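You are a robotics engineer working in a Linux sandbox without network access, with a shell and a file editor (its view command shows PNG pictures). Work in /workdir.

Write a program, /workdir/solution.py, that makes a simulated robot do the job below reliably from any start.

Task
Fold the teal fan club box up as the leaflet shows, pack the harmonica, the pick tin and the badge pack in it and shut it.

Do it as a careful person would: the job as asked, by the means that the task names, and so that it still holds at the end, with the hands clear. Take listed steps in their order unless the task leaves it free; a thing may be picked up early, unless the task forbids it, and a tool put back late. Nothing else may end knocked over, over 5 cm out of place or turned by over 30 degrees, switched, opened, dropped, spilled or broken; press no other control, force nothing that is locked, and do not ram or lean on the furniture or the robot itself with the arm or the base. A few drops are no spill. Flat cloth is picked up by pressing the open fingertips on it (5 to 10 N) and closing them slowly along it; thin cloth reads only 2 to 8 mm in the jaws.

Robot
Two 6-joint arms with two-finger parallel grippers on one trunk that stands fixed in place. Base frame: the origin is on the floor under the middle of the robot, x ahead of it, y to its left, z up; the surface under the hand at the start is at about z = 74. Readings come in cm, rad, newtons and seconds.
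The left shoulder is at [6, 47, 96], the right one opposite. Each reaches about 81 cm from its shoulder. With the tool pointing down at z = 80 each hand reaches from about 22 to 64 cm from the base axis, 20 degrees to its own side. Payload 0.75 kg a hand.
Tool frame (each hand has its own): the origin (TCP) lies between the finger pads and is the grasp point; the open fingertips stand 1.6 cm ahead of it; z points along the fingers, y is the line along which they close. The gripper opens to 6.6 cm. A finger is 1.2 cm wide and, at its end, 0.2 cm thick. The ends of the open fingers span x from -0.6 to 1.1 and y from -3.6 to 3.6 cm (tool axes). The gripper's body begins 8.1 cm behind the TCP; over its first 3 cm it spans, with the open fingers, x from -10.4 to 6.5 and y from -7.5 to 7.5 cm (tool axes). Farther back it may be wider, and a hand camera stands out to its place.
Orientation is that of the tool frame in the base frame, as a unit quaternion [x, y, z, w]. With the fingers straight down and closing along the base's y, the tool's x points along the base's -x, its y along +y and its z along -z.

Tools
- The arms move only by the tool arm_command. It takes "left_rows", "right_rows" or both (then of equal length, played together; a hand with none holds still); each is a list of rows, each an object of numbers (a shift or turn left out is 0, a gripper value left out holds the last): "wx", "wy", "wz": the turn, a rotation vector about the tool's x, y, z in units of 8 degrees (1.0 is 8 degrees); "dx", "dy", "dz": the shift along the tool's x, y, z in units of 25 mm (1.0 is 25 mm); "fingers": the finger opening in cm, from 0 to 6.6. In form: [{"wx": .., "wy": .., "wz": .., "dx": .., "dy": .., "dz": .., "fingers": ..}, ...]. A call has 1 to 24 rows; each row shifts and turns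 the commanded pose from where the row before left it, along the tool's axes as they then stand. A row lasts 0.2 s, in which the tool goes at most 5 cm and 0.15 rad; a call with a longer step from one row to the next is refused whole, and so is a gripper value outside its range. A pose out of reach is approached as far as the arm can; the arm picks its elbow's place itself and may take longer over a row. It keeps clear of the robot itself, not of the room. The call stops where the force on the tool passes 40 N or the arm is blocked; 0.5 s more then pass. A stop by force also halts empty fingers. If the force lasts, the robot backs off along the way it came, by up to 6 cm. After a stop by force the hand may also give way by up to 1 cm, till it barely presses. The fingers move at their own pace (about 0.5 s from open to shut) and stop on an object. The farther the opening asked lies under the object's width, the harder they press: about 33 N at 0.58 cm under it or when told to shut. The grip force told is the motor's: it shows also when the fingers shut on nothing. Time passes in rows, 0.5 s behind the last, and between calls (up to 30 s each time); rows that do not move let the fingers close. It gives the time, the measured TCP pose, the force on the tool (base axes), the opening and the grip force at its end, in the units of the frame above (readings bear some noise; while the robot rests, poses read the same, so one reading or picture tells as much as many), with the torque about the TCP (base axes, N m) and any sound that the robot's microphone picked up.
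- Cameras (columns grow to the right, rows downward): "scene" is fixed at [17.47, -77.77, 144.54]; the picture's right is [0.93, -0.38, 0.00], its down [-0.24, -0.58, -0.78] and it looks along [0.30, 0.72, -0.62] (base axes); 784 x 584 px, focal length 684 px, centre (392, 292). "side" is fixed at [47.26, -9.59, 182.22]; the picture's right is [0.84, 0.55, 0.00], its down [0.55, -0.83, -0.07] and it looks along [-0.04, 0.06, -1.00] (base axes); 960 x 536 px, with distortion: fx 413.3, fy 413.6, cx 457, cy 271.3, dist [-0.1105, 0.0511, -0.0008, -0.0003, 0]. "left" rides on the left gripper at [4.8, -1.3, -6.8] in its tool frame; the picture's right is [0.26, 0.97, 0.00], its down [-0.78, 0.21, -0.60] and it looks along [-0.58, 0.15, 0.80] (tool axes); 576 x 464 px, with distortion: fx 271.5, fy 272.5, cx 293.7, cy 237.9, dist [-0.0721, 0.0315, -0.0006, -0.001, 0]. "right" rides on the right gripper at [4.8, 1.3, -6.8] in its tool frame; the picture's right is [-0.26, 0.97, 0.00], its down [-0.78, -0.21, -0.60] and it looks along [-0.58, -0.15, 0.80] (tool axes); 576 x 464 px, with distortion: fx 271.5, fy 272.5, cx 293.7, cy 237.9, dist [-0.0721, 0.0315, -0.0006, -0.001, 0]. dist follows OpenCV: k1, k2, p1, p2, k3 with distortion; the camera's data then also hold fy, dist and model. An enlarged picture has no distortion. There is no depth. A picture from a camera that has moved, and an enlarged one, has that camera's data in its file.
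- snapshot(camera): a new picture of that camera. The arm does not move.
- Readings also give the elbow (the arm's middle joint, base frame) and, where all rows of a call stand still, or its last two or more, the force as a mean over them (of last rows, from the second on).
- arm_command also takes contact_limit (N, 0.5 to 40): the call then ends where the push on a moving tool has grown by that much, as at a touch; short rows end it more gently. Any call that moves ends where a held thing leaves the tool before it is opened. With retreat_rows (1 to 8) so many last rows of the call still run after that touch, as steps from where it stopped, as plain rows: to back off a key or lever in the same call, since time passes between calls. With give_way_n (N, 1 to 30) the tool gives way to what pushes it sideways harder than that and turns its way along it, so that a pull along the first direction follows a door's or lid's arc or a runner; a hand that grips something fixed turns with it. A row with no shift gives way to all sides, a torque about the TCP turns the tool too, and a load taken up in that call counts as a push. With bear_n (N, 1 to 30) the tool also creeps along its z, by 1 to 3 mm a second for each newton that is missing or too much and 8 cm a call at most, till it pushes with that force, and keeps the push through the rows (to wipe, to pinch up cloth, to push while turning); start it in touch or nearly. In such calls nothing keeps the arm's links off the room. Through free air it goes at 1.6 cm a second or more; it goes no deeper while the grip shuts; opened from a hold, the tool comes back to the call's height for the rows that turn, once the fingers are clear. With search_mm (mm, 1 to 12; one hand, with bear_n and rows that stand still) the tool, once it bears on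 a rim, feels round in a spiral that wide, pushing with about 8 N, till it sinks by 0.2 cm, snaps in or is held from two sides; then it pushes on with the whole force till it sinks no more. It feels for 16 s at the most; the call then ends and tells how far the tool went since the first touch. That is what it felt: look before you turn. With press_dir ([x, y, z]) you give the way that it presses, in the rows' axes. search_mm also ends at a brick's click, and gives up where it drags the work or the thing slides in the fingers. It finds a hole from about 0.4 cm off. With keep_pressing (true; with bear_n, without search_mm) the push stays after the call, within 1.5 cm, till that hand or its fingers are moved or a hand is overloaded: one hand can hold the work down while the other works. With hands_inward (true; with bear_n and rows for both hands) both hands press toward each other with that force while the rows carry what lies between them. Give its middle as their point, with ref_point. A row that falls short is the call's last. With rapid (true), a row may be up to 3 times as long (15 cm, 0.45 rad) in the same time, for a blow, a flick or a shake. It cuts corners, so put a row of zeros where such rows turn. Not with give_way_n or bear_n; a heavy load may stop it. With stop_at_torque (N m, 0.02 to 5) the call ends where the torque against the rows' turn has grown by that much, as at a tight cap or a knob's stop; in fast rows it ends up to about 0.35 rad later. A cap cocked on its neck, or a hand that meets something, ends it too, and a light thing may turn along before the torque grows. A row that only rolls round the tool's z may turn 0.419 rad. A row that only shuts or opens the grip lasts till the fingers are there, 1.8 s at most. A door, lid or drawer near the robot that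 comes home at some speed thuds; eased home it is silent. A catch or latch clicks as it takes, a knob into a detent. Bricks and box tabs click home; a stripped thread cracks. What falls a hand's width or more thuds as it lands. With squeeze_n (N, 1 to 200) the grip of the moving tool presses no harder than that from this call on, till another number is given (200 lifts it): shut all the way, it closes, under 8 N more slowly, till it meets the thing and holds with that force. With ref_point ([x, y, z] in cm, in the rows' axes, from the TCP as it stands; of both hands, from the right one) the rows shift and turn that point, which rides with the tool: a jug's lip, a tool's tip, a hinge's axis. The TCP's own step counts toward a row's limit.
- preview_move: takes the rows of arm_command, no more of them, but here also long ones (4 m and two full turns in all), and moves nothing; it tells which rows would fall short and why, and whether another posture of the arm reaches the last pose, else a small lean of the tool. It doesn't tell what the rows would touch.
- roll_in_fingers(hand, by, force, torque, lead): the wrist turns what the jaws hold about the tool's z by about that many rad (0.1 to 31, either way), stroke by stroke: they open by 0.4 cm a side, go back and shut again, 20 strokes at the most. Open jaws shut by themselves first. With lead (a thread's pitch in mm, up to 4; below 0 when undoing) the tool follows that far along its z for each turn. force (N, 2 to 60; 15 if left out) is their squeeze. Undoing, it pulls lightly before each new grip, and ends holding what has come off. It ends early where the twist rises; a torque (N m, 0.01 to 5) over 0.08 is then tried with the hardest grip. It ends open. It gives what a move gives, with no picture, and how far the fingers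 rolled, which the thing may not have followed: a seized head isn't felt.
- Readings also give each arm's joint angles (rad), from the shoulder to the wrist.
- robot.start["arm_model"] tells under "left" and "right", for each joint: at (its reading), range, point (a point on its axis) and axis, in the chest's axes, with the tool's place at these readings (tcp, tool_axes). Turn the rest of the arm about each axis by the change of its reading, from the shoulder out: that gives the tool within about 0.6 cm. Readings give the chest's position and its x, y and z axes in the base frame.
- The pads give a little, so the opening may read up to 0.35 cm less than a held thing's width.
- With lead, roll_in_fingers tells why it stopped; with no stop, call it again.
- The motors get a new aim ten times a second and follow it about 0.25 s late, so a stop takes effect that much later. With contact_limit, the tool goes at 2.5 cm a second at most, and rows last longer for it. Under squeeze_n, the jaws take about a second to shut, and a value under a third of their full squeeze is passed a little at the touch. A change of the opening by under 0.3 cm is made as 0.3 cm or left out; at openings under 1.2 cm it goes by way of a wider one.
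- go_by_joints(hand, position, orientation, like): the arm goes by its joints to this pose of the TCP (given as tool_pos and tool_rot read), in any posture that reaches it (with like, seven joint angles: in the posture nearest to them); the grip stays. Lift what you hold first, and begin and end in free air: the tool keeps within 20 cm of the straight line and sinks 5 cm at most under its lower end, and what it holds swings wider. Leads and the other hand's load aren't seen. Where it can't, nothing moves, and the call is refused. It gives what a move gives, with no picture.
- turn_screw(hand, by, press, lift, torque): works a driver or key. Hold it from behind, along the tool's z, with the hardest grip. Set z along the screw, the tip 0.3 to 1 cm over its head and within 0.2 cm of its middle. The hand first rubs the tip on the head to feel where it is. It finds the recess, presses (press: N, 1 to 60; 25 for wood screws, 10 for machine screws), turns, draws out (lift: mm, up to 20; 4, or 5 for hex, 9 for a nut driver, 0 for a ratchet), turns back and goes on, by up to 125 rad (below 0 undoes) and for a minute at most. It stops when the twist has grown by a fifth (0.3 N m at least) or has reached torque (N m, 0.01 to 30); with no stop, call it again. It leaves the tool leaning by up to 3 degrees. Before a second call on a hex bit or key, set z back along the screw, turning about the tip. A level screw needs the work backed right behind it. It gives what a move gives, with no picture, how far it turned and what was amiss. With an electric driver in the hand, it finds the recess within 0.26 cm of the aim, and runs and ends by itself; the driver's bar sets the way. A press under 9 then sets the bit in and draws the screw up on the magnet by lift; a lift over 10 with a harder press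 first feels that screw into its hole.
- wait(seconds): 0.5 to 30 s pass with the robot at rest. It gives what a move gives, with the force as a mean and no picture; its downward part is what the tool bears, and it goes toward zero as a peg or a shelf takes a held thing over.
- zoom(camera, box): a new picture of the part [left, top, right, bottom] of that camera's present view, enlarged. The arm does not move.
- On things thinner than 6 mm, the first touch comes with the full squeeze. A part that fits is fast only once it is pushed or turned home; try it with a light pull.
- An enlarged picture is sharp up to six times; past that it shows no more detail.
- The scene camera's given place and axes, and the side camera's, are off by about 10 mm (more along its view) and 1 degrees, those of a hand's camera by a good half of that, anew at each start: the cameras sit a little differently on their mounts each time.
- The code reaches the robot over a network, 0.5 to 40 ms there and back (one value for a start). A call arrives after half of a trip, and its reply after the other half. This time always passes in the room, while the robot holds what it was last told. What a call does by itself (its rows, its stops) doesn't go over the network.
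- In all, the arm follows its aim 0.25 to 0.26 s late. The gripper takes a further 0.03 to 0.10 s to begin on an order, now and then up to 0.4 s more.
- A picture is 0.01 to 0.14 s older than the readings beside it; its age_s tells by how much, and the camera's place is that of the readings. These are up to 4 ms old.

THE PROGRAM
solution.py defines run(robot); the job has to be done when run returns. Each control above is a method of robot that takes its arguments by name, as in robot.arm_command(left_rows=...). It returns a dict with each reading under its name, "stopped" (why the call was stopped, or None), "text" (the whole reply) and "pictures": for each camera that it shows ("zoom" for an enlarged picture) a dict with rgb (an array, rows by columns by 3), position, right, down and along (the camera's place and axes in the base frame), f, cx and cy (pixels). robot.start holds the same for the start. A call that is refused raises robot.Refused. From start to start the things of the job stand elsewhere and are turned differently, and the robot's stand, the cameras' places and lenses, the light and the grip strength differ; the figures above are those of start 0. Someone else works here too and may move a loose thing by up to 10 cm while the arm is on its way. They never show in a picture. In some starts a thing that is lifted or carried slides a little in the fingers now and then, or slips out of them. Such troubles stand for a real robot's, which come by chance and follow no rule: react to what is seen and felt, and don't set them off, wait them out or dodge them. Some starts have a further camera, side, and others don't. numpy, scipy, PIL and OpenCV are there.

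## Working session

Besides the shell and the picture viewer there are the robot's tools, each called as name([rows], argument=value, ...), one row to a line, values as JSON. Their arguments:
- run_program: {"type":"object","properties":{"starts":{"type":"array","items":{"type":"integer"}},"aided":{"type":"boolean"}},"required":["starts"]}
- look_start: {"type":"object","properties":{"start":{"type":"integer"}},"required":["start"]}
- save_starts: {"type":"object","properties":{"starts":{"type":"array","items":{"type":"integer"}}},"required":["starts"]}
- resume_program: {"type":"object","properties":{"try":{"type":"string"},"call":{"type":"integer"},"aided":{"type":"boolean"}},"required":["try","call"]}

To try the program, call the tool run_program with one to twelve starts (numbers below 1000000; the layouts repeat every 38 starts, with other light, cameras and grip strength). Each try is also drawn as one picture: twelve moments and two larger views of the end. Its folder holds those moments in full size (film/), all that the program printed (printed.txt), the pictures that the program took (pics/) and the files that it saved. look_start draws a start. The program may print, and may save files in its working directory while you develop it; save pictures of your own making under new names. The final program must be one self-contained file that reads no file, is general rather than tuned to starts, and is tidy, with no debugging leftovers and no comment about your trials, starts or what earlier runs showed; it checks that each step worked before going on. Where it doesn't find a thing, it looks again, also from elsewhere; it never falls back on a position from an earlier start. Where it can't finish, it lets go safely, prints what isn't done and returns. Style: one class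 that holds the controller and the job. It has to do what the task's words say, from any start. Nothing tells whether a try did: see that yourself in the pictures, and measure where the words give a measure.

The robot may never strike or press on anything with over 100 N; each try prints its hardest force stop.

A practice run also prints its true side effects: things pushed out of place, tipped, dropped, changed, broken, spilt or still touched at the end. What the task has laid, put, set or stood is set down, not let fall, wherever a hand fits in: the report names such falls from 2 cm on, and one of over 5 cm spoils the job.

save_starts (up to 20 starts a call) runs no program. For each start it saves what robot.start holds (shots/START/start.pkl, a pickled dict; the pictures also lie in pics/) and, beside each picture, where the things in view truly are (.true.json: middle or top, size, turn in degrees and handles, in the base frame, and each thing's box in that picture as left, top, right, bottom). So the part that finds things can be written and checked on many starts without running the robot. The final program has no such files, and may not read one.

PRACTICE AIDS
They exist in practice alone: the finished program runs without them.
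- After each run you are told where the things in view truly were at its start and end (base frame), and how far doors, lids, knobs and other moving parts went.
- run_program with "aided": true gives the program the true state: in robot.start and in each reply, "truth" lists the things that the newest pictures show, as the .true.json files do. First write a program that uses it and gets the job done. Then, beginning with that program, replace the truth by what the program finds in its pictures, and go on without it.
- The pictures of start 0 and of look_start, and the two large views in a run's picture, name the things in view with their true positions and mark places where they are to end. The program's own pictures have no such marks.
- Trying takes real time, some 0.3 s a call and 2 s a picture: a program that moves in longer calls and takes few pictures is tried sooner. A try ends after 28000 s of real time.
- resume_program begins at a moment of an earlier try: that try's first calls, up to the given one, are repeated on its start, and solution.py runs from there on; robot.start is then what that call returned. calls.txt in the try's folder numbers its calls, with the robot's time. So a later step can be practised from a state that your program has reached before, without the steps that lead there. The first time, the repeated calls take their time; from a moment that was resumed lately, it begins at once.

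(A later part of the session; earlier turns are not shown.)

run_program(starts=[0,1,2,3,4,5,6,7,8,9,10,11], aided=true)

```text
start 0: the program ran to its end; ended at 1077 s after 685 calls; force stops 4, the hardest at 51 N; side effects: w box is still touched; picture: runs/063_start0/film.png
truly, at the start (base frame, cm): teal fan club box middle [45.3, -9.6, 74.2], turned -168.0 degrees; harmonica middle [32.6, 18.8, 75.8], turned -66.0 degrees; teal fan club box inside top [45.4, -9.8, 74.3], turned -168.0 degrees; pick tin middle [39.9, 22.1, 75.8], turned -66.0 degrees; badge pack middle [48.6, 26.0, 75.9], turned -66.0 degrees; teal fan club box right side middle [34.9, -11.8, 74.2], turned to -0.0 degrees (shut 90.0, open 0.0); teal fan club box right front ear middle [32.6, -0.8, 74.2], turned to -0.0 degrees (shut 90.0, open 0.0); teal fan club box front wall middle [43.1, 1.3, 74.2], turned to -0.0 degrees (shut 90.0, open 0.0); teal fan club box right back ear middle [37.2, -22.7, 74.2], turned to -0.0 degrees (shut 90.0, open 0.0); teal fan club box wall top middle [42.5, 4.1, 74.2], turned to -0.0 degrees (shut 90.0, open 0.0); teal fan club box inner wall middle [41.9, 6.8, 74.2], turned to 0.0 degrees (shut 90.0, open 0.0); teal fan club box back wall middle [47.6, -20.6, 74.2], turned to -0.1 degrees (shut 90.0, open 0.0); teal fan club box left side middle [55.8, -7.4, 74.2], turned to -0.0 degrees (shut 90.0, open 0.0); teal fan club box left front ear middle [53.5, 3.6, 74.2], turned to -0.0 degrees (shut 90.0, open 0.0); picking board middle [41.3, 22.7, 74.4], turned -66.0 degrees; teal fan club box right lid wing middle [40.4, -33.3, 74.1], turned to 0.0 degrees (shut 90.0, open 0.0)
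truly, at the end (base frame, cm): teal fan club box middle [37.1, -10.7, 74.1], turned 180.0 degrees; harmonica middle [32.6, 18.8, 75.8], turned -66.0 degrees; teal fan club box inside top [37.1, -10.9, 74.3], turned 180.0 degrees; pick tin middle [39.9, 22.1, 75.8], turned -66.0 degrees; badge pack middle [48.6, 26.0, 75.9], turned -66.0 degrees; teal fan club box wall top middle [37.2, 1.3, 78.2], turned to 48.6 degrees (shut 90.0, open 0.0); teal fan club box back wall middle [37.1, -21.9, 74.1], turned to 0.2 degrees (shut 90.0, open 0.0); teal fan club box front wall middle [37.2, -0.4, 76.0], turned to 47.4 degrees (shut 90.0, open 0.0); teal fan club box right front ear middle [31.8, -2.0, 76.8], turned to 83.6 degrees (shut 90.0, open 0.0); teal fan club box inner wall middle [37.2, -1.0, 79.6], turned to 57.1 degrees (shut 90.0, open 0.0); teal fan club box left back ear middle [42.9, -20.2, 76.9], turned to 66.2 degrees (shut 90.0, open 0.0); teal fan club box right back ear middle [31.3, -20.3, 76.8], turned to 63.2 degrees (shut 90.0, open 0.0); teal fan club box right side middle [28.8, -10.7, 76.7], turned to 86.2 degrees (shut 90.0, open 0.0); teal fan club box left side middle [45.5, -10.8, 76.7], turned to 85.0 degrees (shut 90.0, open 0.0); teal fan club box lid middle [37.0, -32.5, 74.2], turned to -0.1 degrees (shut 90.0, open 0.0); teal fan club box right lid wing middle [27.4, -32.8, 74.2], turned to 0.3 degrees (shut 90.0, open 0.0)
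truly, parts that move: teal fan club box right side turns from 90 (shut) to 0 (open) degrees: -0 at the start, -0 to 145.3 on the way, 86.2 at the end; teal fan club box right front ear turns from 90 (shut) to 0 (open) degrees: -0 at the start, -25.2 to 140.7 on the way, 83.6 at the end; teal fan club box front wall turns from 90 (shut) to 0 (open) degrees: -0 at the start, -0.9 to 94.4 on the way, 47.4 at the end; teal fan club box right back ear turns from 90 (shut) to 0 (open) degrees: -0 at the start, -25.2 to 132.9 on the way, 63.2 at the end; teal fan club box wall top turns from 90 (shut) to 0 (open) degrees: -0 at the start, -2.6 to 97.5 on the way, 48.6 at the end; teal fan club box inner wall turns from 90 (shut) to 0 (open) degrees: 0 at the start, -0.1 to 127.6 on the way, 57.1 at the end; teal fan club box back wall turns from 90 (shut) to 0 (open) degrees: -0.1 at the start, -1.9 to 0.5 on the way, 0.2 at the end; teal fan club box left side turns from 90 (shut) to 0 (open) degrees: -0 at the start, -0 to 142.9 on the way, 85 at the end

start 1: the program ran to its end; ended at 837 s after 488 calls; force stops 2, the hardest at 46 N; side effects: none; picture: runs/063_start1/film.png
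truly, at the start (base frame, cm): teal fan club box middle [48.3, -11.3, 74.1], turned -178.0 degrees; harmonica middle [40.1, 33.4, 75.8], turned -152.0 degrees; teal fan club box inside top [48.3, -11.5, 74.3], turned -178.0 degrees; pick tin middle [43.8, 26.3, 75.8], turned -152.0 degrees; badge pack middle [48.2, 17.9, 75.9], turned -152.0 degrees; picking board middle [44.5, 25.0, 74.4], turned -152.0 degrees; teal fan club box inner wall middle [47.7, 5.5, 74.1], turned to 0.0 degrees (shut 90.0, open 0.0); teal fan club box right side middle [37.6, -11.7, 74.1], turned to -0.0 degrees (shut 90.0, open 0.0); teal fan club box right front ear middle [37.2, -0.4, 74.1], turned to -0.0 degrees (shut 90.0, open 0.0); teal fan club box wall top middle [47.8, 2.7, 74.1], turned to -0.0 degrees (shut 90.0, open 0.0); teal fan club box right back ear middle [38.0, -22.8, 74.1], turned to 0.0 degrees (shut 90.0, open 0.0); teal fan club box front wall middle [47.9, -0.1, 74.1], turned to -0.0 degrees (shut 90.0, open 0.0); teal fan club box left front ear middle [58.5, 0.3, 74.1], turned to -0.0 degrees (shut 90.0, open 0.0); teal fan club box back wall middle [48.7, -22.5, 74.1], turned to -0.0 degrees (shut 90.0, open 0.0); teal fan club box right lid wing middle [39.4, -33.8, 74.1], turned to 0.0 degrees (shut 90.0, open 0.0); teal fan club box left side middle [58.9, -10.9, 74.1], turned to -0.0 degrees (shut 90.0, open 0.0)
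truly, at the end (base frame, cm): teal fan club box middle [34.8, -20.1, 74.1], turned 179.0 degrees; harmonica middle [40.1, 33.4, 75.8], turned -152.0 degrees; teal fan club box inside top [34.8, -20.3, 74.3], turned 179.0 degrees; pick tin middle [43.8, 26.3, 75.8], turned -152.0 degrees; badge pack middle [48.2, 17.9, 75.9], turned -152.0 degrees; teal fan club box left back ear middle [40.6, -29.1, 77.1], turned to 78.7 degrees (shut 90.0, open 0.0); teal fan club box right back ear middle [28.7, -28.9, 77.2], turned to 79.5 degrees (shut 90.0, open 0.0); teal fan club box back wall middle [34.7, -31.3, 74.2], turned to 0.0 degrees (shut 90.0, open 0.0); teal fan club box left side middle [43.4, -20.2, 76.6], turned to 78.4 degrees (shut 90.0, open 0.0); teal fan club box right side middle [26.1, -20.0, 76.6], turned to 78.0 degrees (shut 90.0, open 0.0); teal fan club box left front ear middle [40.7, -11.6, 77.2], turned to 84.2 degrees (shut 90.0, open 0.0); teal fan club box right front ear middle [29.0, -11.4, 77.2], turned to 82.2 degrees (shut 90.0, open 0.0); teal fan club box front wall middle [34.9, -9.0, 74.2], turned to 0.2 degrees (shut 90.0, open 0.0); teal fan club box lid middle [34.6, -42.0, 74.2], turned to -0.0 degrees (shut 90.0, open 0.0); teal fan club box wall top middle [34.9, -6.1, 74.2], turned to 0.5 degrees (shut 90.0, open 0.0); teal fan club box inner wall middle [34.9, -4.2, 76.1], turned to 50.3 degrees (shut 90.0, open 0.0)
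truly, parts that move: teal fan club box inner wall turns from 90 (shut) to 0 (open) degrees: 0 at the start, 0 to 96.5 on the way, 50.3 at the end; teal fan club box right side turns from 90 (shut) to 0 (open) degrees: -0 at the start, -0 to 140.5 on the way, 78 at the end; teal fan club box right front ear turns from 90 (shut) to 0 (open) degrees: -0 at the start, -12.3 to 139.7 on the way, 82.2 at the end; teal fan club box wall top turns from 90 (shut) to 0 (open) degrees: -0 at the start, -3.7 to 11 on the way, 0.5 at the end; teal fan club box right back ear turns from 90 (shut) to 0 (open) degrees: 0 at the start, -12.2 to 135.1 on the way, 79.5 at the end; teal fan club box front wall turns from 90 (shut) to 0 (open) degrees: -0 at the start, -1.8 to 2.2 on the way, 0.2 at the end; teal fan club box left front ear turns from 90 (shut) to 0 (open) degrees: -0 at the start, -18.7 to 142.8 on the way, 84.2 at the end; teal fan club box back wall turns from 90 (shut) to 0 (open) degrees: -0 at the start, -0.6 to 4.4 on the way, 0 at the end

start 2: the program ran to its end; ended at 1601 s after 962 calls; force stops 4, the hardest at 44 N; side effects: w harp is still touched; picture: runs/063_start2/film.png
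truly, at the start (base frame, cm): teal fan club box middle [39.8, -9.8, 74.1], turned 174.0 degrees; harmonica middle [49.1, 19.6, 75.8], turned 95.0 degrees; teal fan club box inside top [39.8, -9.9, 74.3], turned 174.0 degrees; pick tin middle [41.1, 18.8, 75.8], turned 95.0 degrees; badge pack middle [31.6, 18.0, 75.9], turned 95.0 degrees; teal fan club box right side middle [29.2, -8.7, 74.1], turned to -0.0 degrees (shut 90.0, open 0.0); teal fan club box right front ear middle [30.3, 2.5, 74.1], turned to -0.0 degrees (shut 90.0, open 0.0); teal fan club box right back ear middle [28.1, -19.8, 74.1], turned to 0.0 degrees (shut 90.0, open 0.0); picking board middle [39.6, 18.7, 74.4], turned 95.0 degrees; teal fan club box front wall middle [40.9, 1.3, 74.1], turned to -0.0 degrees (shut 90.0, open 0.0); teal fan club box back wall middle [38.7, -20.9, 74.1], turned to -0.0 degrees (shut 90.0, open 0.0); teal fan club box wall top middle [41.2, 4.2, 74.1], turned to -0.0 degrees (shut 90.0, open 0.0); teal fan club box inner wall middle [41.5, 7.0, 74.1], turned to 0.0 degrees (shut 90.0, open 0.0); teal fan club box left side middle [50.4, -10.8, 74.1], turned to -0.0 degrees (shut 90.0, open 0.0); teal fan club box right lid wing middle [28.0, -30.9, 74.1], turned to 0.0 degrees (shut 90.0, open 0.0); teal fan club box left front ear middle [51.5, 0.4, 74.1], turned to -0.0 degrees (shut 90.0, open 0.0)
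truly, at the end (base frame, cm): teal fan club box middle [33.7, -14.3, 74.1], turned 171.0 degrees; harmonica middle [33.8, -13.3, 82.6], turned 179.0 degrees; teal fan club box inside top [33.7, -14.5, 74.3], turned 171.0 degrees; pick tin middle [41.1, 18.8, 75.8], turned 95.0 degrees; badge pack middle [31.6, 18.0, 75.9], turned 95.0 degrees; teal fan club box wall top middle [35.0, -6.1, 79.2], turned to 87.7 degrees (shut 90.0, open 0.0); teal fan club box inner wall middle [35.0, -6.5, 76.7], turned to 91.5 degrees (shut 90.0, open 0.0); teal fan club box right side middle [25.6, -13.0, 76.7], turned to 89.0 degrees (shut 90.0, open 0.0); teal fan club box front wall middle [35.1, -5.8, 76.7], turned to 89.4 degrees (shut 90.0, open 0.0); teal fan club box right front ear middle [29.8, -5.3, 76.7], turned to 89.6 degrees (shut 90.0, open 0.0); teal fan club box left side middle [41.8, -15.6, 76.7], turned to 89.1 degrees (shut 90.0, open 0.0); teal fan club box right back ear middle [27.0, -22.0, 76.7], turned to 83.6 degrees (shut 90.0, open 0.0); teal fan club box lid flap middle [29.8, -38.6, 89.7], turned to 61.5 degrees (shut 90.0, open 0.0); teal fan club box left back ear middle [37.7, -23.7, 76.7], turned to 83.7 degrees (shut 90.0, open 0.0); teal fan club box back wall middle [32.0, -25.0, 75.5], turned to 31.5 degrees (shut 90.0, open 0.0); teal fan club box right lid wing middle [23.2, -30.8, 83.9], turned to 88.9 degrees (shut 90.0, open 0.0)
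truly, parts that move: teal fan club box right side turns from 90 (shut) to 0 (open) degrees: -0 at the start, -0 to 143.3 on the way, 89 at the end; teal fan club box right front ear turns from 90 (shut) to 0 (open) degrees: -0 at the start, -20 to 140.4 on the way, 89.6 at the end; teal fan club box right back ear turns from 90 (shut) to 0 (open) degrees: 0 at the start, -20 to 138.1 on the way, 83.6 at the end; teal fan club box front wall turns from 90 (shut) to 0 (open) degrees: -0 at the start, -1.5 to 95.4 on the way, 89.4 at the end; teal fan club box back wall turns from 90 (shut) to 0 (open) degrees: -0 at the start, -1.6 to 80.4 on the way, 31.5 at the end; teal fan club box wall top turns from 90 (shut) to 0 (open) degrees: -0 at the start, -3.4 to 94.9 on the way, 87.7 at the end; teal fan club box inner wall turns from 90 (shut) to 0 (open) degrees: 0 at the start, -0.1 to 123.6 on the way, 91.5 at the end; teal fan club box left side turns from 90 (shut) to 0 (open) degrees: -0 at the start, -0 to 144.2 on the way, 89.1 at the end

start 3: the program ran to its end; ended at 1582 s after 920 calls; force stops 3, the hardest at 42 N; side effects: none; picture: runs/063_start3/film.png
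truly, at the start (base frame, cm): teal fan club box middle [46.5, -24.8, 74.1], turned -156.0 degrees; harmonica middle [38.6, 9.6, 75.8], turned -75.0 degrees; teal fan club box inside top [46.5, -25.0, 74.3], turned -156.0 degrees; pick tin middle [46.3, 11.6, 75.8], turned -75.0 degrees; badge pack middle [55.5, 14.0, 75.9], turned -75.0 degrees; teal fan club box right front ear middle [32.2, -18.8, 74.1], turned to -0.0 degrees (shut 90.0, open 0.0); teal fan club box inner wall middle [39.6, -9.4, 74.1], turned to 0.0 degrees (shut 90.0, open 0.0); teal fan club box wall top middle [40.8, -12.0, 74.1], turned to -0.0 degrees (shut 90.0, open 0.0); teal fan club box front wall middle [41.9, -14.6, 74.1], turned to -0.0 degrees (shut 90.0, open 0.0); picking board middle [47.8, 12.0, 74.4], turned -75.0 degrees; teal fan club box right side middle [36.7, -29.1, 74.1], turned to -0.0 degrees (shut 90.0, open 0.0); teal fan club box left front ear middle [51.6, -10.2, 74.1], turned to -0.0 degrees (shut 90.0, open 0.0); teal fan club box left side middle [56.2, -20.5, 74.1], turned to -0.0 degrees (shut 90.0, open 0.0); teal fan club box right back ear middle [41.2, -39.3, 74.1], turned to 0.0 degrees (shut 90.0, open 0.0); teal fan club box back wall middle [51.0, -35.0, 74.1], turned to -0.0 degrees (shut 90.0, open 0.0); teal fan club box left back ear middle [60.7, -30.7, 74.1], turned to 0.0 degrees (shut 90.0, open 0.0)
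truly, at the end (base frame, cm): teal fan club box middle [34.8, -11.0, 74.1], turned -178.0 degrees; harmonica middle [38.6, 9.6, 75.8], turned -75.0 degrees; teal fan club box inside top [34.8, -11.2, 74.3], turned -178.0 degrees; pick tin middle [46.3, 11.6, 75.8], turned -75.0 degrees; badge pack middle [55.5, 14.0, 75.9], turned -75.0 degrees; teal fan club box wall top middle [34.6, -2.6, 79.2], turned to 86.4 degrees (shut 90.0, open 0.0); teal fan club box right side middle [26.6, -11.2, 76.7], turned to 89.0 degrees (shut 90.0, open 0.0); teal fan club box right front ear middle [29.3, -2.8, 76.7], turned to 89.6 degrees (shut 90.0, open 0.0); teal fan club box inner wall middle [34.6, -3.0, 76.7], turned to 92.8 degrees (shut 90.0, open 0.0); teal fan club box front wall middle [34.6, -2.3, 76.7], turned to 89.4 degrees (shut 90.0, open 0.0); teal fan club box lid flap middle [35.6, -37.2, 87.9], turned to 59.6 degrees (shut 90.0, open 0.0); teal fan club box right back ear middle [29.7, -19.8, 76.7], turned to 83.5 degrees (shut 90.0, open 0.0); teal fan club box right lid wing middle [27.5, -30.1, 82.9], turned to 84.4 degrees (shut 90.0, open 0.0); teal fan club box left side middle [43.0, -10.7, 76.7], turned to 89.0 degrees (shut 90.0, open 0.0); teal fan club box left back ear middle [40.5, -19.5, 76.7], turned to 82.4 degrees (shut 90.0, open 0.0); teal fan club box lid middle [35.4, -30.8, 81.1], turned to 8.4 degrees (shut 90.0, open 0.0)
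truly, parts that move: teal fan club box right front ear turns from 90 (shut) to 0 (open) degrees: -0 at the start, -16.6 to 140.5 on the way, 89.6 at the end; teal fan club box inner wall turns from 90 (shut) to 0 (open) degrees: 0 at the start, 0 to 130.8 on the way, 92.8 at the end; teal fan club box wall top turns from 90 (shut) to 0 (open) degrees: -0 at the start, -4 to 94.7 on the way, 86.4 at the end; teal fan club box front wall turns from 90 (shut) to 0 (open) degrees: -0 at the start, -1.9 to 96.2 on the way, 89.4 at the end; teal fan club box right side turns from 90 (shut) to 0 (open) degrees: -0 at the start, -0 to 142.1 on the way, 89 at the end; teal fan club box left front ear turns from 90 (shut) to 0 (open) degrees: -0 at the start, -14.3 to 138.9 on the way, 89.6 at the end; teal fan club box left side turns from 90 (shut) to 0 (open) degrees: -0 at the start, -0 to 141.5 on the way, 89 at the end; teal fan club box right back ear turns from 90 (shut) to 0 (open) degrees: 0 at the start, -16.6 to 141.1 on the way, 83.5 at the end

start 4: the program ran to its end; ended at 1698 s after 1026 calls; force stops 4, the hardest at 46 N; side effects: none; picture: runs/063_start4/film.png
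truly, at the start (base frame, cm): teal fan club box middle [49.1, -17.7, 74.1], turned -178.0 degrees; harmonica middle [44.0, 15.0, 75.8], turned -41.0 degrees; teal fan club box inside top [49.1, -17.8, 74.3], turned -178.0 degrees; pick tin middle [49.3, 21.0, 75.8], turned -41.0 degrees; badge pack middle [55.6, 28.1, 75.9], turned -41.0 degrees; picking board middle [50.3, 22.1, 74.4], turned -41.0 degrees; teal fan club box right side middle [38.5, -18.1, 74.1], turned to -0.0 degrees (shut 90.0, open 0.0); teal fan club box right front ear middle [38.0, -6.8, 74.1], turned to -0.0 degrees (shut 90.0, open 0.0); teal fan club box right back ear middle [38.9, -29.2, 74.1], turned to 0.0 degrees (shut 90.0, open 0.0); teal fan club box front wall middle [48.7, -6.5, 74.1], turned to -0.0 degrees (shut 90.0, open 0.0); teal fan club box wall top middle [48.6, -3.7, 74.1], turned to -0.0 degrees (shut 90.0, open 0.0); teal fan club box inner wall middle [48.5, -0.9, 74.1], turned to 0.0 degrees (shut 90.0, open 0.0); teal fan club box back wall middle [49.6, -28.8, 74.1], turned to -0.0 degrees (shut 90.0, open 0.0); teal fan club box left side middle [59.8, -17.2, 74.1], turned to -0.0 degrees (shut 90.0, open 0.0); teal fan club box left front ear middle [59.3, -6.0, 74.1], turned to -0.0 degrees (shut 90.0, open 0.0); teal fan club box right lid wing middle [40.4, -40.2, 74.1], turned to 0.0 degrees (shut 90.0, open 0.0)
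truly, at the end (base frame, cm): teal fan club box middle [35.5, -10.6, 74.1], turned -178.0 degrees; harmonica middle [44.0, 15.0, 75.8], turned -41.0 degrees; teal fan club box inside top [35.5, -10.8, 74.3], turned -178.0 degrees; pick tin middle [49.3, 21.0, 75.8], turned -41.0 degrees; badge pack middle [55.6, 28.1, 75.9], turned -41.0 degrees; teal fan club box wall top middle [35.2, -2.2, 79.2], turned to 82.4 degrees (shut 90.0, open 0.0); teal fan club box right side middle [27.2, -10.8, 76.7], turned to 88.7 degrees (shut 90.0, open 0.0); teal fan club box right front ear middle [29.9, -2.4, 76.7], turned to 89.9 degrees (shut 90.0, open 0.0); teal fan club box inner wall middle [35.2, -2.6, 76.8], turned to 96.7 degrees (shut 90.0, open 0.0); teal fan club box lid flap middle [36.2, -36.6, 88.1], turned to 58.6 degrees (shut 90.0, open 0.0); teal fan club box front wall middle [35.2, -1.9, 76.7], turned to 89.5 degrees (shut 90.0, open 0.0); teal fan club box right back ear middle [30.3, -19.5, 76.7], turned to 81.6 degrees (shut 90.0, open 0.0); teal fan club box right lid wing middle [28.3, -29.6, 83.0], turned to 89.5 degrees (shut 90.0, open 0.0); teal fan club box left side middle [43.7, -10.4, 76.7], turned to 88.7 degrees (shut 90.0, open 0.0); teal fan club box left back ear middle [41.1, -19.2, 76.7], turned to 81.6 degrees (shut 90.0, open 0.0); teal fan club box lid middle [36.0, -30.3, 81.2], turned to 11.0 degrees (shut 90.0, open 0.0)
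truly, parts that move: teal fan club box right side turns from 90 (shut) to 0 (open) degrees: -0 at the start, -0 to 139.7 on the way, 88.7 at the end; teal fan club box right front ear turns from 90 (shut) to 0 (open) degrees: -0 at the start, -10.7 to 138.3 on the way, 89.9 at the end; teal fan club box right back ear turns from 90 (shut) to 0 (open) degrees: 0 at the start, -10.7 to 134.9 on the way, 81.6 at the end; teal fan club box front wall turns from 90 (shut) to 0 (open) degrees: -0 at the start, -1 to 96.3 on the way, 89.5 at the end; teal fan club box wall top turns from 90 (shut) to 0 (open) degrees: -0 at the start, -0.8 to 94.8 on the way, 82.4 at the end; teal fan club box inner wall turns from 90 (shut) to 0 (open) degrees: 0 at the start, -0.1 to 126.1 on the way, 96.7 at the end; teal fan club box back wall turns from 90 (shut) to 0 (open) degrees: -0 at the start, -1.6 to 74.5 on the way, 25.7 at the end; teal fan club box left side turns from 90 (shut) to 0 (open) degrees: -0 at the start, -0 to 143.5 on the way, 88.7 at the end

start 5: the program ran to its end; ended at 1105 s after 705 calls; force stops 3, the hardest at 50 N; side effects: w box is still touched; w picking is still touched; picture: runs/063_start5/film.png
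truly, at the start (base frame, cm): teal fan club box middle [33.6, -16.9, 74.1], turned 161.0 degrees; harmonica middle [46.6, 25.9, 75.8], turned 132.0 degrees; teal fan club box inside top [33.5, -17.1, 74.3], turned 161.0 degrees; pick tin middle [40.7, 20.5, 75.8], turned 132.0 degrees; badge pack middle [33.7, 14.1, 75.9], turned 132.0 degrees; teal fan club box front wall middle [37.2, -6.4, 74.1], turned to -0.0 degrees (shut 90.0, open 0.0); teal fan club box right side middle [23.5, -13.4, 74.1], turned to -0.0 degrees (shut 90.0, open 0.0); teal fan club box wall top middle [38.2, -3.7, 74.1], turned to -0.0 degrees (shut 90.0, open 0.0); picking board middle [39.6, 19.5, 74.4], turned 132.0 degrees; teal fan club box right front ear middle [27.2, -2.8, 74.1], turned to -0.0 degrees (shut 90.0, open 0.0); teal fan club box inner wall middle [39.1, -1.1, 74.1], turned to 0.0 degrees (shut 90.0, open 0.0); teal fan club box left side middle [43.6, -20.4, 74.1], turned to -0.0 degrees (shut 90.0, open 0.0); teal fan club box left front ear middle [47.3, -9.8, 74.1], turned to -0.0 degrees (shut 90.0, open 0.0); teal fan club box back wall middle [29.9, -27.5, 74.1], turned to -0.0 degrees (shut 90.0, open 0.0); teal fan club box right back ear middle [19.9, -24.0, 74.1], turned to 0.0 degrees (shut 90.0, open 0.0); teal fan club box left back ear middle [40.0, -30.9, 74.1], turned to 0.0 degrees (shut 90.0, open 0.0)
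truly, at the end (base frame, cm): teal fan club box middle [35.8, -10.5, 74.1], turned 178.0 degrees; harmonica middle [46.6, 25.7, 75.8], turned 133.0 degrees; teal fan club box inside top [35.8, -10.7, 74.3], turned 178.0 degrees; pick tin middle [40.8, 20.3, 75.8], turned 133.0 degrees; badge pack middle [34.6, 15.8, 75.9], turned 136.0 degrees; teal fan club box back wall middle [35.4, -21.7, 74.1], turned to 0.2 degrees (shut 90.0, open 0.0); teal fan club box wall top middle [36.3, 1.6, 78.1], turned to 34.2 degrees (shut 90.0, open 0.0); teal fan club box right back ear middle [29.6, -19.8, 76.9], turned to 65.2 degrees (shut 90.0, open 0.0); teal fan club box left back ear middle [41.1, -20.1, 76.8], turned to 67.3 degrees (shut 90.0, open 0.0); teal fan club box front wall middle [36.2, -0.1, 76.0], turned to 46.5 degrees (shut 90.0, open 0.0); teal fan club box inner wall middle [36.2, -0.5, 79.6], turned to 70.7 degrees (shut 90.0, open 0.0); teal fan club box right front ear middle [30.7, -1.6, 76.9], turned to 82.2 degrees (shut 90.0, open 0.0); teal fan club box right side middle [27.4, -10.2, 76.7], turned to 84.9 degrees (shut 90.0, open 0.0); teal fan club box left side middle [44.1, -10.8, 76.7], turned to 86.5 degrees (shut 90.0, open 0.0); teal fan club box left front ear middle [41.6, -2.1, 76.8], turned to 83.7 degrees (shut 90.0, open 0.0); picking board middle [39.7, 19.2, 74.4], turned 133.0 degrees
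truly, parts that move: teal fan club box front wall turns from 90 (shut) to 0 (open) degrees: -0 at the start, -0.5 to 95.3 on the way, 46.5 at the end; teal fan club box right side turns from 90 (shut) to 0 (open) degrees: -0 at the start, -0 to 143.2 on the way, 84.9 at the end; teal fan club box wall top turns from 90 (shut) to 0 (open) degrees: -0 at the start, -2.1 to 63.2 on the way, 34.2 at the end; teal fan club box right front ear turns from 90 (shut) to 0 (open) degrees: -0 at the start, -19.5 to 136.7 on the way, 82.2 at the end; teal fan club box inner wall turns from 90 (shut) to 0 (open) degrees: 0 at the start, -0.1 to 124.7 on the way, 70.7 at the end; teal fan club box left side turns from 90 (shut) to 0 (open) degrees: -0 at the start, -0 to 145.4 on the way, 86.5 at the end; teal fan club box left front ear turns from 90 (shut) to 0 (open) degrees: -0 at the start, -25.6 to 141.3 on the way, 83.7 at the end; teal fan club box back wall turns from 90 (shut) to 0 (open) degrees: -0 at the start, -1.5 to 0.8 on the way, 0.2 at the end

start 6: the program ran to its end; ended at 1217 s after 774 calls; force stops 11, the hardest at 44 N; side effects: w box is still touched; picture: runs/063_start6/film.png
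truly, at the start (base frame, cm): teal fan club box middle [43.2, -16.3, 74.2], turned 153.0 degrees; harmonica middle [55.7, 34.0, 75.8], turned -175.0 degrees; teal fan club box inside top [43.1, -16.4, 74.3], turned 153.0 degrees; pick tin middle [56.5, 26.0, 75.8], turned -175.0 degrees; badge pack middle [57.4, 16.6, 75.9], turned -175.0 degrees; teal fan club box right side middle [33.7, -11.4, 74.2], turned to -0.0 degrees (shut 90.0, open 0.0); teal fan club box right front ear middle [38.9, -1.4, 74.2], turned to -0.0 degrees (shut 90.0, open 0.0); teal fan club box right back ear middle [28.6, -21.2, 74.2], turned to -0.0 degrees (shut 90.0, open 0.0); teal fan club box front wall middle [48.3, -6.4, 74.2], turned to -0.0 degrees (shut 90.0, open 0.0); teal fan club box wall top middle [49.7, -3.8, 74.2], turned to -0.0 degrees (shut 90.0, open 0.0); teal fan club box back wall middle [38.0, -26.2, 74.2], turned to -0.1 degrees (shut 90.0, open 0.0); teal fan club box inner wall middle [50.9, -1.4, 74.2], turned to 0.0 degrees (shut 90.0, open 0.0); teal fan club box left side middle [52.6, -21.2, 74.2], turned to -0.0 degrees (shut 90.0, open 0.0); teal fan club box left front ear middle [57.8, -11.2, 74.2], turned to -0.0 degrees (shut 90.0, open 0.0); teal fan club box right lid wing middle [24.4, -31.5, 74.1], turned to 0.0 degrees (shut 90.0, open 0.0); teal fan club box left back ear middle [47.5, -31.1, 74.2], turned to -0.0 degrees (shut 90.0, open 0.0)
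truly, at the end (base frame, cm): teal fan club box middle [35.3, -10.9, 74.1], turned -179.0 degrees; harmonica middle [55.7, 34.0, 75.8], turned -175.0 degrees; teal fan club box inside top [35.3, -11.1, 74.3], turned -179.0 degrees; pick tin middle [56.5, 26.0, 75.8], turned -175.0 degrees; badge pack middle [57.4, 16.6, 75.9], turned -175.0 degrees; teal fan club box back wall middle [35.5, -22.1, 74.1], turned to 0.2 degrees (shut 90.0, open 0.0); teal fan club box wall top middle [35.2, 0.5, 78.6], turned to 56.2 degrees (shut 90.0, open 0.0); teal fan club box right back ear middle [29.8, -19.8, 76.9], turned to 79.3 degrees (shut 90.0, open 0.0); teal fan club box front wall middle [35.2, -0.8, 76.2], turned to 55.4 degrees (shut 90.0, open 0.0); teal fan club box left back ear middle [41.3, -20.3, 76.8], turned to 65.6 degrees (shut 90.0, open 0.0); teal fan club box right front ear middle [29.7, -2.5, 76.9], turned to 85.5 degrees (shut 90.0, open 0.0); teal fan club box inner wall middle [35.2, -1.8, 80.2], turned to 37.4 degrees (shut 90.0, open 0.0); teal fan club box right side middle [26.9, -11.0, 76.6], turned to 84.1 degrees (shut 90.0, open 0.0); teal fan club box left side middle [43.7, -10.8, 76.7], turned to 85.4 degrees (shut 90.0, open 0.0); teal fan club box lid middle [35.7, -32.7, 74.2], turned to -0.2 degrees (shut 90.0, open 0.0); teal fan club box right lid wing middle [26.1, -33.2, 74.2], turned to 0.3 degrees (shut 90.0, open 0.0)
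truly, parts that move: teal fan club box right side turns from 90 (shut) to 0 (open) degrees: -0 at the start, -0 to 141.7 on the way, 84.1 at the end; teal fan club box right front ear turns from 90 (shut) to 0 (open) degrees: -0 at the start, -14.9 to 145.8 on the way, 85.5 at the end; teal fan club box right back ear turns from 90 (shut) to 0 (open) degrees: -0 at the start, -14.9 to 135.8 on the way, 79.3 at the end; teal fan club box front wall turns from 90 (shut) to 0 (open) degrees: -0 at the start, -0.2 to 99.1 on the way, 55.4 at the end; teal fan club box wall top turns from 90 (shut) to 0 (open) degrees: -0 at the start, -1.5 to 97.8 on the way, 56.2 at the end; teal fan club box back wall turns from 90 (shut) to 0 (open) degrees: -0.1 at the start, -1.8 to 0.4 on the way, 0.2 at the end; teal fan club box inner wall turns from 90 (shut) to 0 (open) degrees: 0 at the start, -0.4 to 113 on the way, 37.4 at the end; teal fan club box left side turns from 90 (shut) to 0 (open) degrees: -0 at the start, -0 to 143.5 on the way, 85.4 at the end

start 7: the program ran to its end; ended at 1495 s after 903 calls; force stops 3, the hardest at 40 N; side effects: harmonica was let fall 2 cm into its place; picture: runs/063_start7/film.png
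truly, at the start (base frame, cm): teal fan club box middle [42.6, -13.0, 74.2], turned 134.0 degrees; harmonica middle [36.6, 14.3, 75.8], turned -95.0 degrees; teal fan club box inside top [42.4, -13.1, 74.3], turned 134.0 degrees; pick tin middle [44.5, 13.5, 75.8], turned -95.0 degrees; badge pack middle [54.0, 12.7, 75.9], turned -95.0 degrees; teal fan club box back wall middle [34.5, -20.7, 74.2], turned to -0.0 degrees (shut 90.0, open 0.0); teal fan club box right side middle [35.2, -5.3, 74.2], turned to -0.0 degrees (shut 90.0, open 0.0); teal fan club box right back ear middle [27.2, -12.9, 74.2], turned to -0.0 degrees (shut 90.0, open 0.0); teal fan club box left side middle [49.9, -20.7, 74.2], turned to -0.0 degrees (shut 90.0, open 0.0); teal fan club box front wall middle [50.6, -5.2, 74.2], turned to -0.0 degrees (shut 90.0, open 0.0); teal fan club box left back ear middle [41.9, -28.3, 74.2], turned to -0.0 degrees (shut 90.0, open 0.0); teal fan club box right front ear middle [43.3, 2.5, 74.2], turned to -0.0 degrees (shut 90.0, open 0.0); teal fan club box wall top middle [52.7, -3.3, 74.2], turned to -0.0 degrees (shut 90.0, open 0.0); teal fan club box lid middle [26.8, -28.0, 74.1], turned to 0.0 degrees (shut 90.0, open 0.0); teal fan club box left front ear middle [58.1, -12.9, 74.2], turned to -0.0 degrees (shut 90.0, open 0.0); teal fan club box inner wall middle [54.7, -1.4, 74.2], turned to 0.0 degrees (shut 90.0, open 0.0)
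truly, at the end (base frame, cm): teal fan club box middle [34.4, -9.2, 74.1], turned 179.0 degrees; harmonica middle [34.4, -15.2, 75.2], turned 6.0 degrees; teal fan club box inside top [34.4, -9.4, 74.3], turned 179.0 degrees; pick tin middle [44.5, 13.5, 75.8], turned -95.0 degrees; badge pack middle [54.0, 12.7, 75.9], turned -95.0 degrees; teal fan club box lid flap middle [34.1, -34.5, 88.9], turned to 58.5 degrees (shut 90.0, open 0.0); teal fan club box right lid wing middle [26.6, -27.5, 83.4], turned to 92.6 degrees (shut 90.0, open 0.0); teal fan club box lid middle [34.2, -28.5, 81.7], turned to 11.2 degrees (shut 90.0, open 0.0); teal fan club box left lid wing middle [41.9, -27.7, 83.4], turned to 89.9 degrees (shut 90.0, open 0.0); teal fan club box right back ear middle [28.9, -17.8, 76.7], turned to 82.5 degrees (shut 90.0, open 0.0); teal fan club box back wall middle [34.3, -20.1, 75.3], turned to 28.4 degrees (shut 90.0, open 0.0); teal fan club box left back ear middle [39.7, -17.9, 76.7], turned to 82.9 degrees (shut 90.0, open 0.0); teal fan club box right side middle [26.2, -9.1, 76.7], turned to 88.8 degrees (shut 90.0, open 0.0); picking board middle [46.0, 13.4, 74.4], turned -95.0 degrees; teal fan club box left side middle [42.6, -9.3, 76.7], turned to 88.9 degrees (shut 90.0, open 0.0); teal fan club box wall top middle [34.6, -0.8, 79.2], turned to 83.7 degrees (shut 90.0, open 0.0)
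truly, parts that move: teal fan club box back wall turns from 90 (shut) to 0 (open) degrees: -0 at the start, -1.8 to 72.4 on the way, 28.4 at the end; teal fan club box right side turns from 90 (shut) to 0 (open) degrees: -0 at the start, -0 to 143.8 on the way, 88.8 at the end; teal fan club box right back ear turns from 90 (shut) to 0 (open) degrees: -0 at the start, -21.3 to 135.4 on the way, 82.5 at the end; teal fan club box left side turns from 90 (shut) to 0 (open) degrees: -0 at the start, -0 to 142.9 on the way, 88.9 at the end; teal fan club box front wall turns from 90 (shut) to 0 (open) degrees: -0 at the start, -1.3 to 94.6 on the way, 89.5 at the end; teal fan club box left back ear turns from 90 (shut) to 0 (open) degrees: -0 at the start, -18.8 to 141.3 on the way, 82.9 at the end; teal fan club box right front ear turns from 90 (shut) to 0 (open) degrees: -0 at the start, -21.3 to 136.8 on the way, 89.7 at the end; teal fan club box wall top turns from 90 (shut) to 0 (open) degrees: -0 at the start, -3.3 to 95 on the way, 83.7 at the end

start 8: the program ran to its end; ended at 179 s after 114 calls; force stops 1, the hardest at 40 N; side effects: w box left side is still touched; picture: runs/063_start8/film.png
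truly, at the start (base frame, cm): teal fan club box middle [39.6, -1.5, 74.1], turned -148.0 degrees; harmonica middle [41.7, 33.3, 75.8], turned -108.0 degrees; teal fan club box inside top [39.7, -1.7, 74.3], turned -148.0 degrees; pick tin middle [49.3, 30.9, 75.8], turned -108.0 degrees; badge pack middle [58.4, 28.1, 75.9], turned -108.0 degrees; teal fan club box front wall middle [33.6, 7.9, 74.1], turned to -0.0 degrees (shut 90.0, open 0.0); teal fan club box right side middle [30.5, -7.2, 74.1], turned to -0.0 degrees (shut 90.0, open 0.0); teal fan club box right front ear middle [24.6, 2.3, 74.1], turned to -0.0 degrees (shut 90.0, open 0.0); teal fan club box wall top middle [32.1, 10.3, 74.1], turned to -0.0 degrees (shut 90.0, open 0.0); teal fan club box inner wall middle [30.6, 12.7, 74.1], turned to 0.0 degrees (shut 90.0, open 0.0); teal fan club box left side middle [48.6, 4.2, 74.1], turned to -0.0 degrees (shut 90.0, open 0.0); teal fan club box back wall middle [45.5, -11.0, 74.1], turned to -0.0 degrees (shut 90.0, open 0.0); teal fan club box left front ear middle [42.6, 13.7, 74.1], turned to -0.0 degrees (shut 90.0, open 0.0); teal fan club box right back ear middle [36.5, -16.6, 74.1], turned to 0.0 degrees (shut 90.0, open 0.0); teal fan club box left back ear middle [54.5, -5.3, 74.1], turned to 0.0 degrees (shut 90.0, open 0.0); teal fan club box lid middle [51.2, -20.0, 74.1], turned to 0.0 degrees (shut 90.0, open 0.0)
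truly, at the end (base frame, cm): teal fan club box middle [35.1, -21.6, 74.1], turned -140.0 degrees; harmonica middle [41.7, 33.3, 75.8], turned -108.0 degrees; teal fan club box inside top [35.3, -21.7, 74.3], turned -140.0 degrees; pick tin middle [49.3, 30.9, 75.8], turned -108.0 degrees; badge pack middle [58.4, 28.1, 75.9], turned -108.0 degrees; teal fan club box left side middle [41.8, -16.0, 76.6], turned to 77.2 degrees (shut 90.0, open 0.0); teal fan club box left front ear middle [34.6, -7.4, 76.6], turned to 0.2 degrees (shut 90.0, open 0.0); teal fan club box left back ear middle [49.0, -24.5, 76.6], turned to 0.3 degrees (shut 90.0, open 0.0); teal fan club box front wall middle [28.0, -13.0, 74.2], turned to 0.1 degrees (shut 90.0, open 0.0); teal fan club box back wall middle [42.3, -30.1, 74.1], turned to 0.1 degrees (shut 90.0, open 0.0); teal fan club box wall top middle [26.1, -10.8, 74.2], turned to -0.2 degrees (shut 90.0, open 0.0); teal fan club box inner wall middle [24.3, -8.7, 74.2], turned to -0.0 degrees (shut 90.0, open 0.0); teal fan club box right side middle [27.0, -28.4, 74.2], turned to 0.4 degrees (shut 90.0, open 0.0); teal fan club box right front ear middle [19.8, -19.8, 74.2], turned to 0.0 degrees (shut 90.0, open 0.0); teal fan club box right back ear middle [34.1, -36.9, 74.2], turned to 0.2 degrees (shut 90.0, open 0.0); teal fan club box left lid wing middle [56.8, -32.3, 74.2], turned to 0.3 degrees (shut 90.0, open 0.0)
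truly, parts that move: teal fan club box front wall turns from 90 (shut) to 0 (open) degrees: -0 at the start, -0 to 0.4 on the way, 0.1 at the end; teal fan club box right side turns from 90 (shut) to 0 (open) degrees: -0 at the start, -0 to 0.4 on the way, 0.4 at the end; teal fan club box right front ear turns from 90 (shut) to 0 (open) degrees: -0 at the start, -0 to 0.2 on the way, 0 at the end; teal fan club box wall top turns from 90 (shut) to 0 (open) degrees: -0 at the start, -0.2 to -0 on the way, -0.2 at the end; teal fan club box inner wall turns from 90 (shut) to 0 (open) degrees: 0 at the start, 0 to 0 on the way, -0 at the end; teal fan club box left side turns from 90 (shut) to 0 (open) degrees: -0 at the start, -0 to 77.2 on the way, 77.2 at the end; teal fan club box back wall turns from 90 (shut) to 0 (open) degrees: -0 at the start, -0 to 0.2 on the way, 0.1 at the end; teal fan club box left front ear turns from 90 (shut) to 0 (open) degrees: -0 at the start, -0 to 0.3 on the way, 0.2 at the end

start 9: the program ran to its end; ended at 1183 s after 760 calls; force stops 2, the hardest at 40 N; side effects: w box is still touched; picture: runs/063_start9/film.png
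truly, at the start (base frame, cm): teal fan club box middle [41.8, -7.4, 74.2], turned 179.0 degrees; harmonica middle [47.4, 23.5, 75.8], turned 39.0 degrees; teal fan club box inside top [41.7, -7.6, 74.3], turned 179.0 degrees; pick tin middle [42.3, 29.7, 75.8], turned 39.0 degrees; badge pack middle [36.3, 37.0, 75.9], turned 39.0 degrees; teal fan club box right side middle [31.1, -7.1, 74.2], turned to -0.0 degrees (shut 90.0, open 0.0); teal fan club box right front ear middle [31.4, 4.1, 74.2], turned to -0.0 degrees (shut 90.0, open 0.0); teal fan club box right back ear middle [30.8, -18.2, 74.2], turned to -0.0 degrees (shut 90.0, open 0.0); teal fan club box front wall middle [42.0, 3.8, 74.2], turned to -0.0 degrees (shut 90.0, open 0.0); teal fan club box back wall middle [41.5, -18.6, 74.2], turned to -0.1 degrees (shut 90.0, open 0.0); teal fan club box wall top middle [42.1, 6.6, 74.2], turned to -0.0 degrees (shut 90.0, open 0.0); teal fan club box inner wall middle [42.2, 9.4, 74.2], turned to 0.0 degrees (shut 90.0, open 0.0); teal fan club box left side middle [52.4, -7.7, 74.2], turned to -0.0 degrees (shut 90.0, open 0.0); teal fan club box left front ear middle [52.7, 3.6, 74.2], turned to -0.0 degrees (shut 90.0, open 0.0); teal fan club box left back ear middle [52.1, -18.8, 74.2], turned to -0.0 degrees (shut 90.0, open 0.0); teal fan club box right lid wing middle [31.5, -29.3, 74.1], turned to 0.0 degrees (shut 90.0, open 0.0)
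truly, at the end (base frame, cm): teal fan club box middle [35.4, -10.8, 74.1], turned 175.0 degrees; harmonica middle [47.4, 23.5, 75.8], turned 39.0 degrees; teal fan club box inside top [35.4, -11.0, 74.3], turned 175.0 degrees; pick tin middle [42.3, 29.7, 75.8], turned 39.0 degrees; badge pack middle [36.3, 37.0, 75.9], turned 39.0 degrees; teal fan club box back wall middle [34.4, -21.9, 74.1], turned to 0.2 degrees (shut 90.0, open 0.0); teal fan club box wall top middle [36.5, 1.2, 78.2], turned to 41.0 degrees (shut 90.0, open 0.0); teal fan club box left back ear middle [40.2, -20.1, 76.8], turned to 78.7 degrees (shut 90.0, open 0.0); teal fan club box right back ear middle [28.7, -19.7, 76.9], turned to 65.5 degrees (shut 90.0, open 0.0); teal fan club box front wall middle [36.3, -0.5, 76.0], turned to 47.9 degrees (shut 90.0, open 0.0); teal fan club box right front ear middle [30.7, -1.6, 76.9], turned to 81.9 degrees (shut 90.0, open 0.0); teal fan club box inner wall middle [36.3, -1.1, 79.4], turned to 71.4 degrees (shut 90.0, open 0.0); teal fan club box right side middle [27.0, -10.0, 76.6], turned to 84.2 degrees (shut 90.0, open 0.0); teal fan club box left side middle [43.7, -11.5, 76.7], turned to 85.9 degrees (shut 90.0, open 0.0); teal fan club box lid middle [33.5, -32.5, 74.2], turned to -0.2 degrees (shut 90.0, open 0.0); teal fan club box right lid wing middle [23.8, -32.0, 74.2], turned to 0.4 degrees (shut 90.0, open 0.0)
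truly, parts that move: teal fan club box right side turns from 90 (shut) to 0 (open) degrees: -0 at the start, -0 to 141.5 on the way, 84.2 at the end; teal fan club box right front ear turns from 90 (shut) to 0 (open) degrees: -0 at the start, -14.3 to 133.5 on the way, 81.9 at the end; teal fan club box right back ear turns from 90 (shut) to 0 (open) degrees: -0 at the start, -14.3 to 139.5 on the way, 65.5 at the end; teal fan club box front wall turns from 90 (shut) to 0 (open) degrees: -0 at the start, -0.7 to 93.8 on the way, 47.9 at the end; teal fan club box back wall turns from 90 (shut) to 0 (open) degrees: -0.1 at the start, -1.7 to 0.5 on the way, 0.2 at the end; teal fan club box wall top turns from 90 (shut) to 0 (open) degrees: -0 at the start, -2.3 to 76 on the way, 41 at the end; teal fan club box inner wall turns from 90 (shut) to 0 (open) degrees: 0 at the start, -0.1 to 124.7 on the way, 71.4 at the end; teal fan club box left side turns from 90 (shut) to 0 (open) degrees: -0 at the start, -0 to 144.3 on the way, 85.9 at the end

start 10: the program ran to its end; ended at 976 s after 606 calls; force stops 1, the hardest at 40 N; side effects: none; picture: runs/063_start10/film.png
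truly, at the start (base frame, cm): teal fan club box middle [44.3, -13.4, 74.1], turned 152.0 degrees; harmonica middle [51.1, 35.7, 75.8], turned -174.0 degrees; teal fan club box inside top [44.2, -13.6, 74.3], turned 152.0 degrees; pick tin middle [51.9, 27.7, 75.8], turned -174.0 degrees; badge pack middle [52.9, 18.3, 75.9], turned -174.0 degrees; teal fan club box right side middle [34.9, -8.4, 74.1], turned to -0.0 degrees (shut 90.0, open 0.0); teal fan club box right back ear middle [29.7, -18.2, 74.1], turned to 0.0 degrees (shut 90.0, open 0.0); teal fan club box right front ear middle [40.2, 1.5, 74.1], turned to -0.0 degrees (shut 90.0, open 0.0); teal fan club box back wall middle [39.1, -23.3, 74.1], turned to -0.0 degrees (shut 90.0, open 0.0); teal fan club box front wall middle [49.6, -3.5, 74.1], turned to -0.0 degrees (shut 90.0, open 0.0); picking board middle [52.0, 26.3, 74.4], turned -174.0 degrees; teal fan club box wall top middle [50.9, -1.0, 74.1], turned to -0.0 degrees (shut 90.0, open 0.0); teal fan club box inner wall middle [52.2, 1.4, 74.1], turned to 0.0 degrees (shut 90.0, open 0.0); teal fan club box right lid wing middle [25.4, -28.5, 74.1], turned to 0.0 degrees (shut 90.0, open 0.0); teal fan club box left side middle [53.7, -18.4, 74.1], turned to -0.0 degrees (shut 90.0, open 0.0); teal fan club box lid middle [34.1, -32.7, 74.1], turned to 0.0 degrees (shut 90.0, open 0.0)
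truly, at the end (base frame, cm): teal fan club box middle [34.8, -10.2, 74.1], turned -179.0 degrees; harmonica middle [51.1, 35.7, 75.8], turned -174.0 degrees; teal fan club box inside top [34.8, -10.4, 74.3], turned -179.0 degrees; pick tin middle [51.9, 27.7, 75.8], turned -174.0 degrees; badge pack middle [52.9, 18.3, 75.9], turned -174.0 degrees; teal fan club box right side middle [26.5, -10.4, 76.7], turned to 84.7 degrees (shut 90.0, open 0.0); teal fan club box right front ear middle [29.2, -1.6, 76.9], turned to 83.0 degrees (shut 90.0, open 0.0); teal fan club box right back ear middle [29.4, -19.1, 76.9], turned to 81.6 degrees (shut 90.0, open 0.0); teal fan club box inner wall middle [34.6, -0.7, 79.6], turned to 69.8 degrees (shut 90.0, open 0.0); teal fan club box front wall middle [34.6, 0.0, 76.1], turned to 51.1 degrees (shut 90.0, open 0.0); teal fan club box wall top middle [34.6, 1.6, 78.4], turned to 39.0 degrees (shut 90.0, open 0.0); teal fan club box left front ear middle [40.1, -1.4, 76.9], turned to 84.0 degrees (shut 90.0, open 0.0); teal fan club box back wall middle [35.1, -21.4, 74.1], turned to 0.0 degrees (shut 90.0, open 0.0); teal fan club box left side middle [43.2, -10.0, 76.7], turned to 85.9 degrees (shut 90.0, open 0.0); teal fan club box left back ear middle [40.6, -18.8, 76.8], turned to 82.3 degrees (shut 90.0, open 0.0); teal fan club box right lid wing middle [25.7, -32.6, 74.2], turned to 0.3 degrees (shut 90.0, open 0.0)
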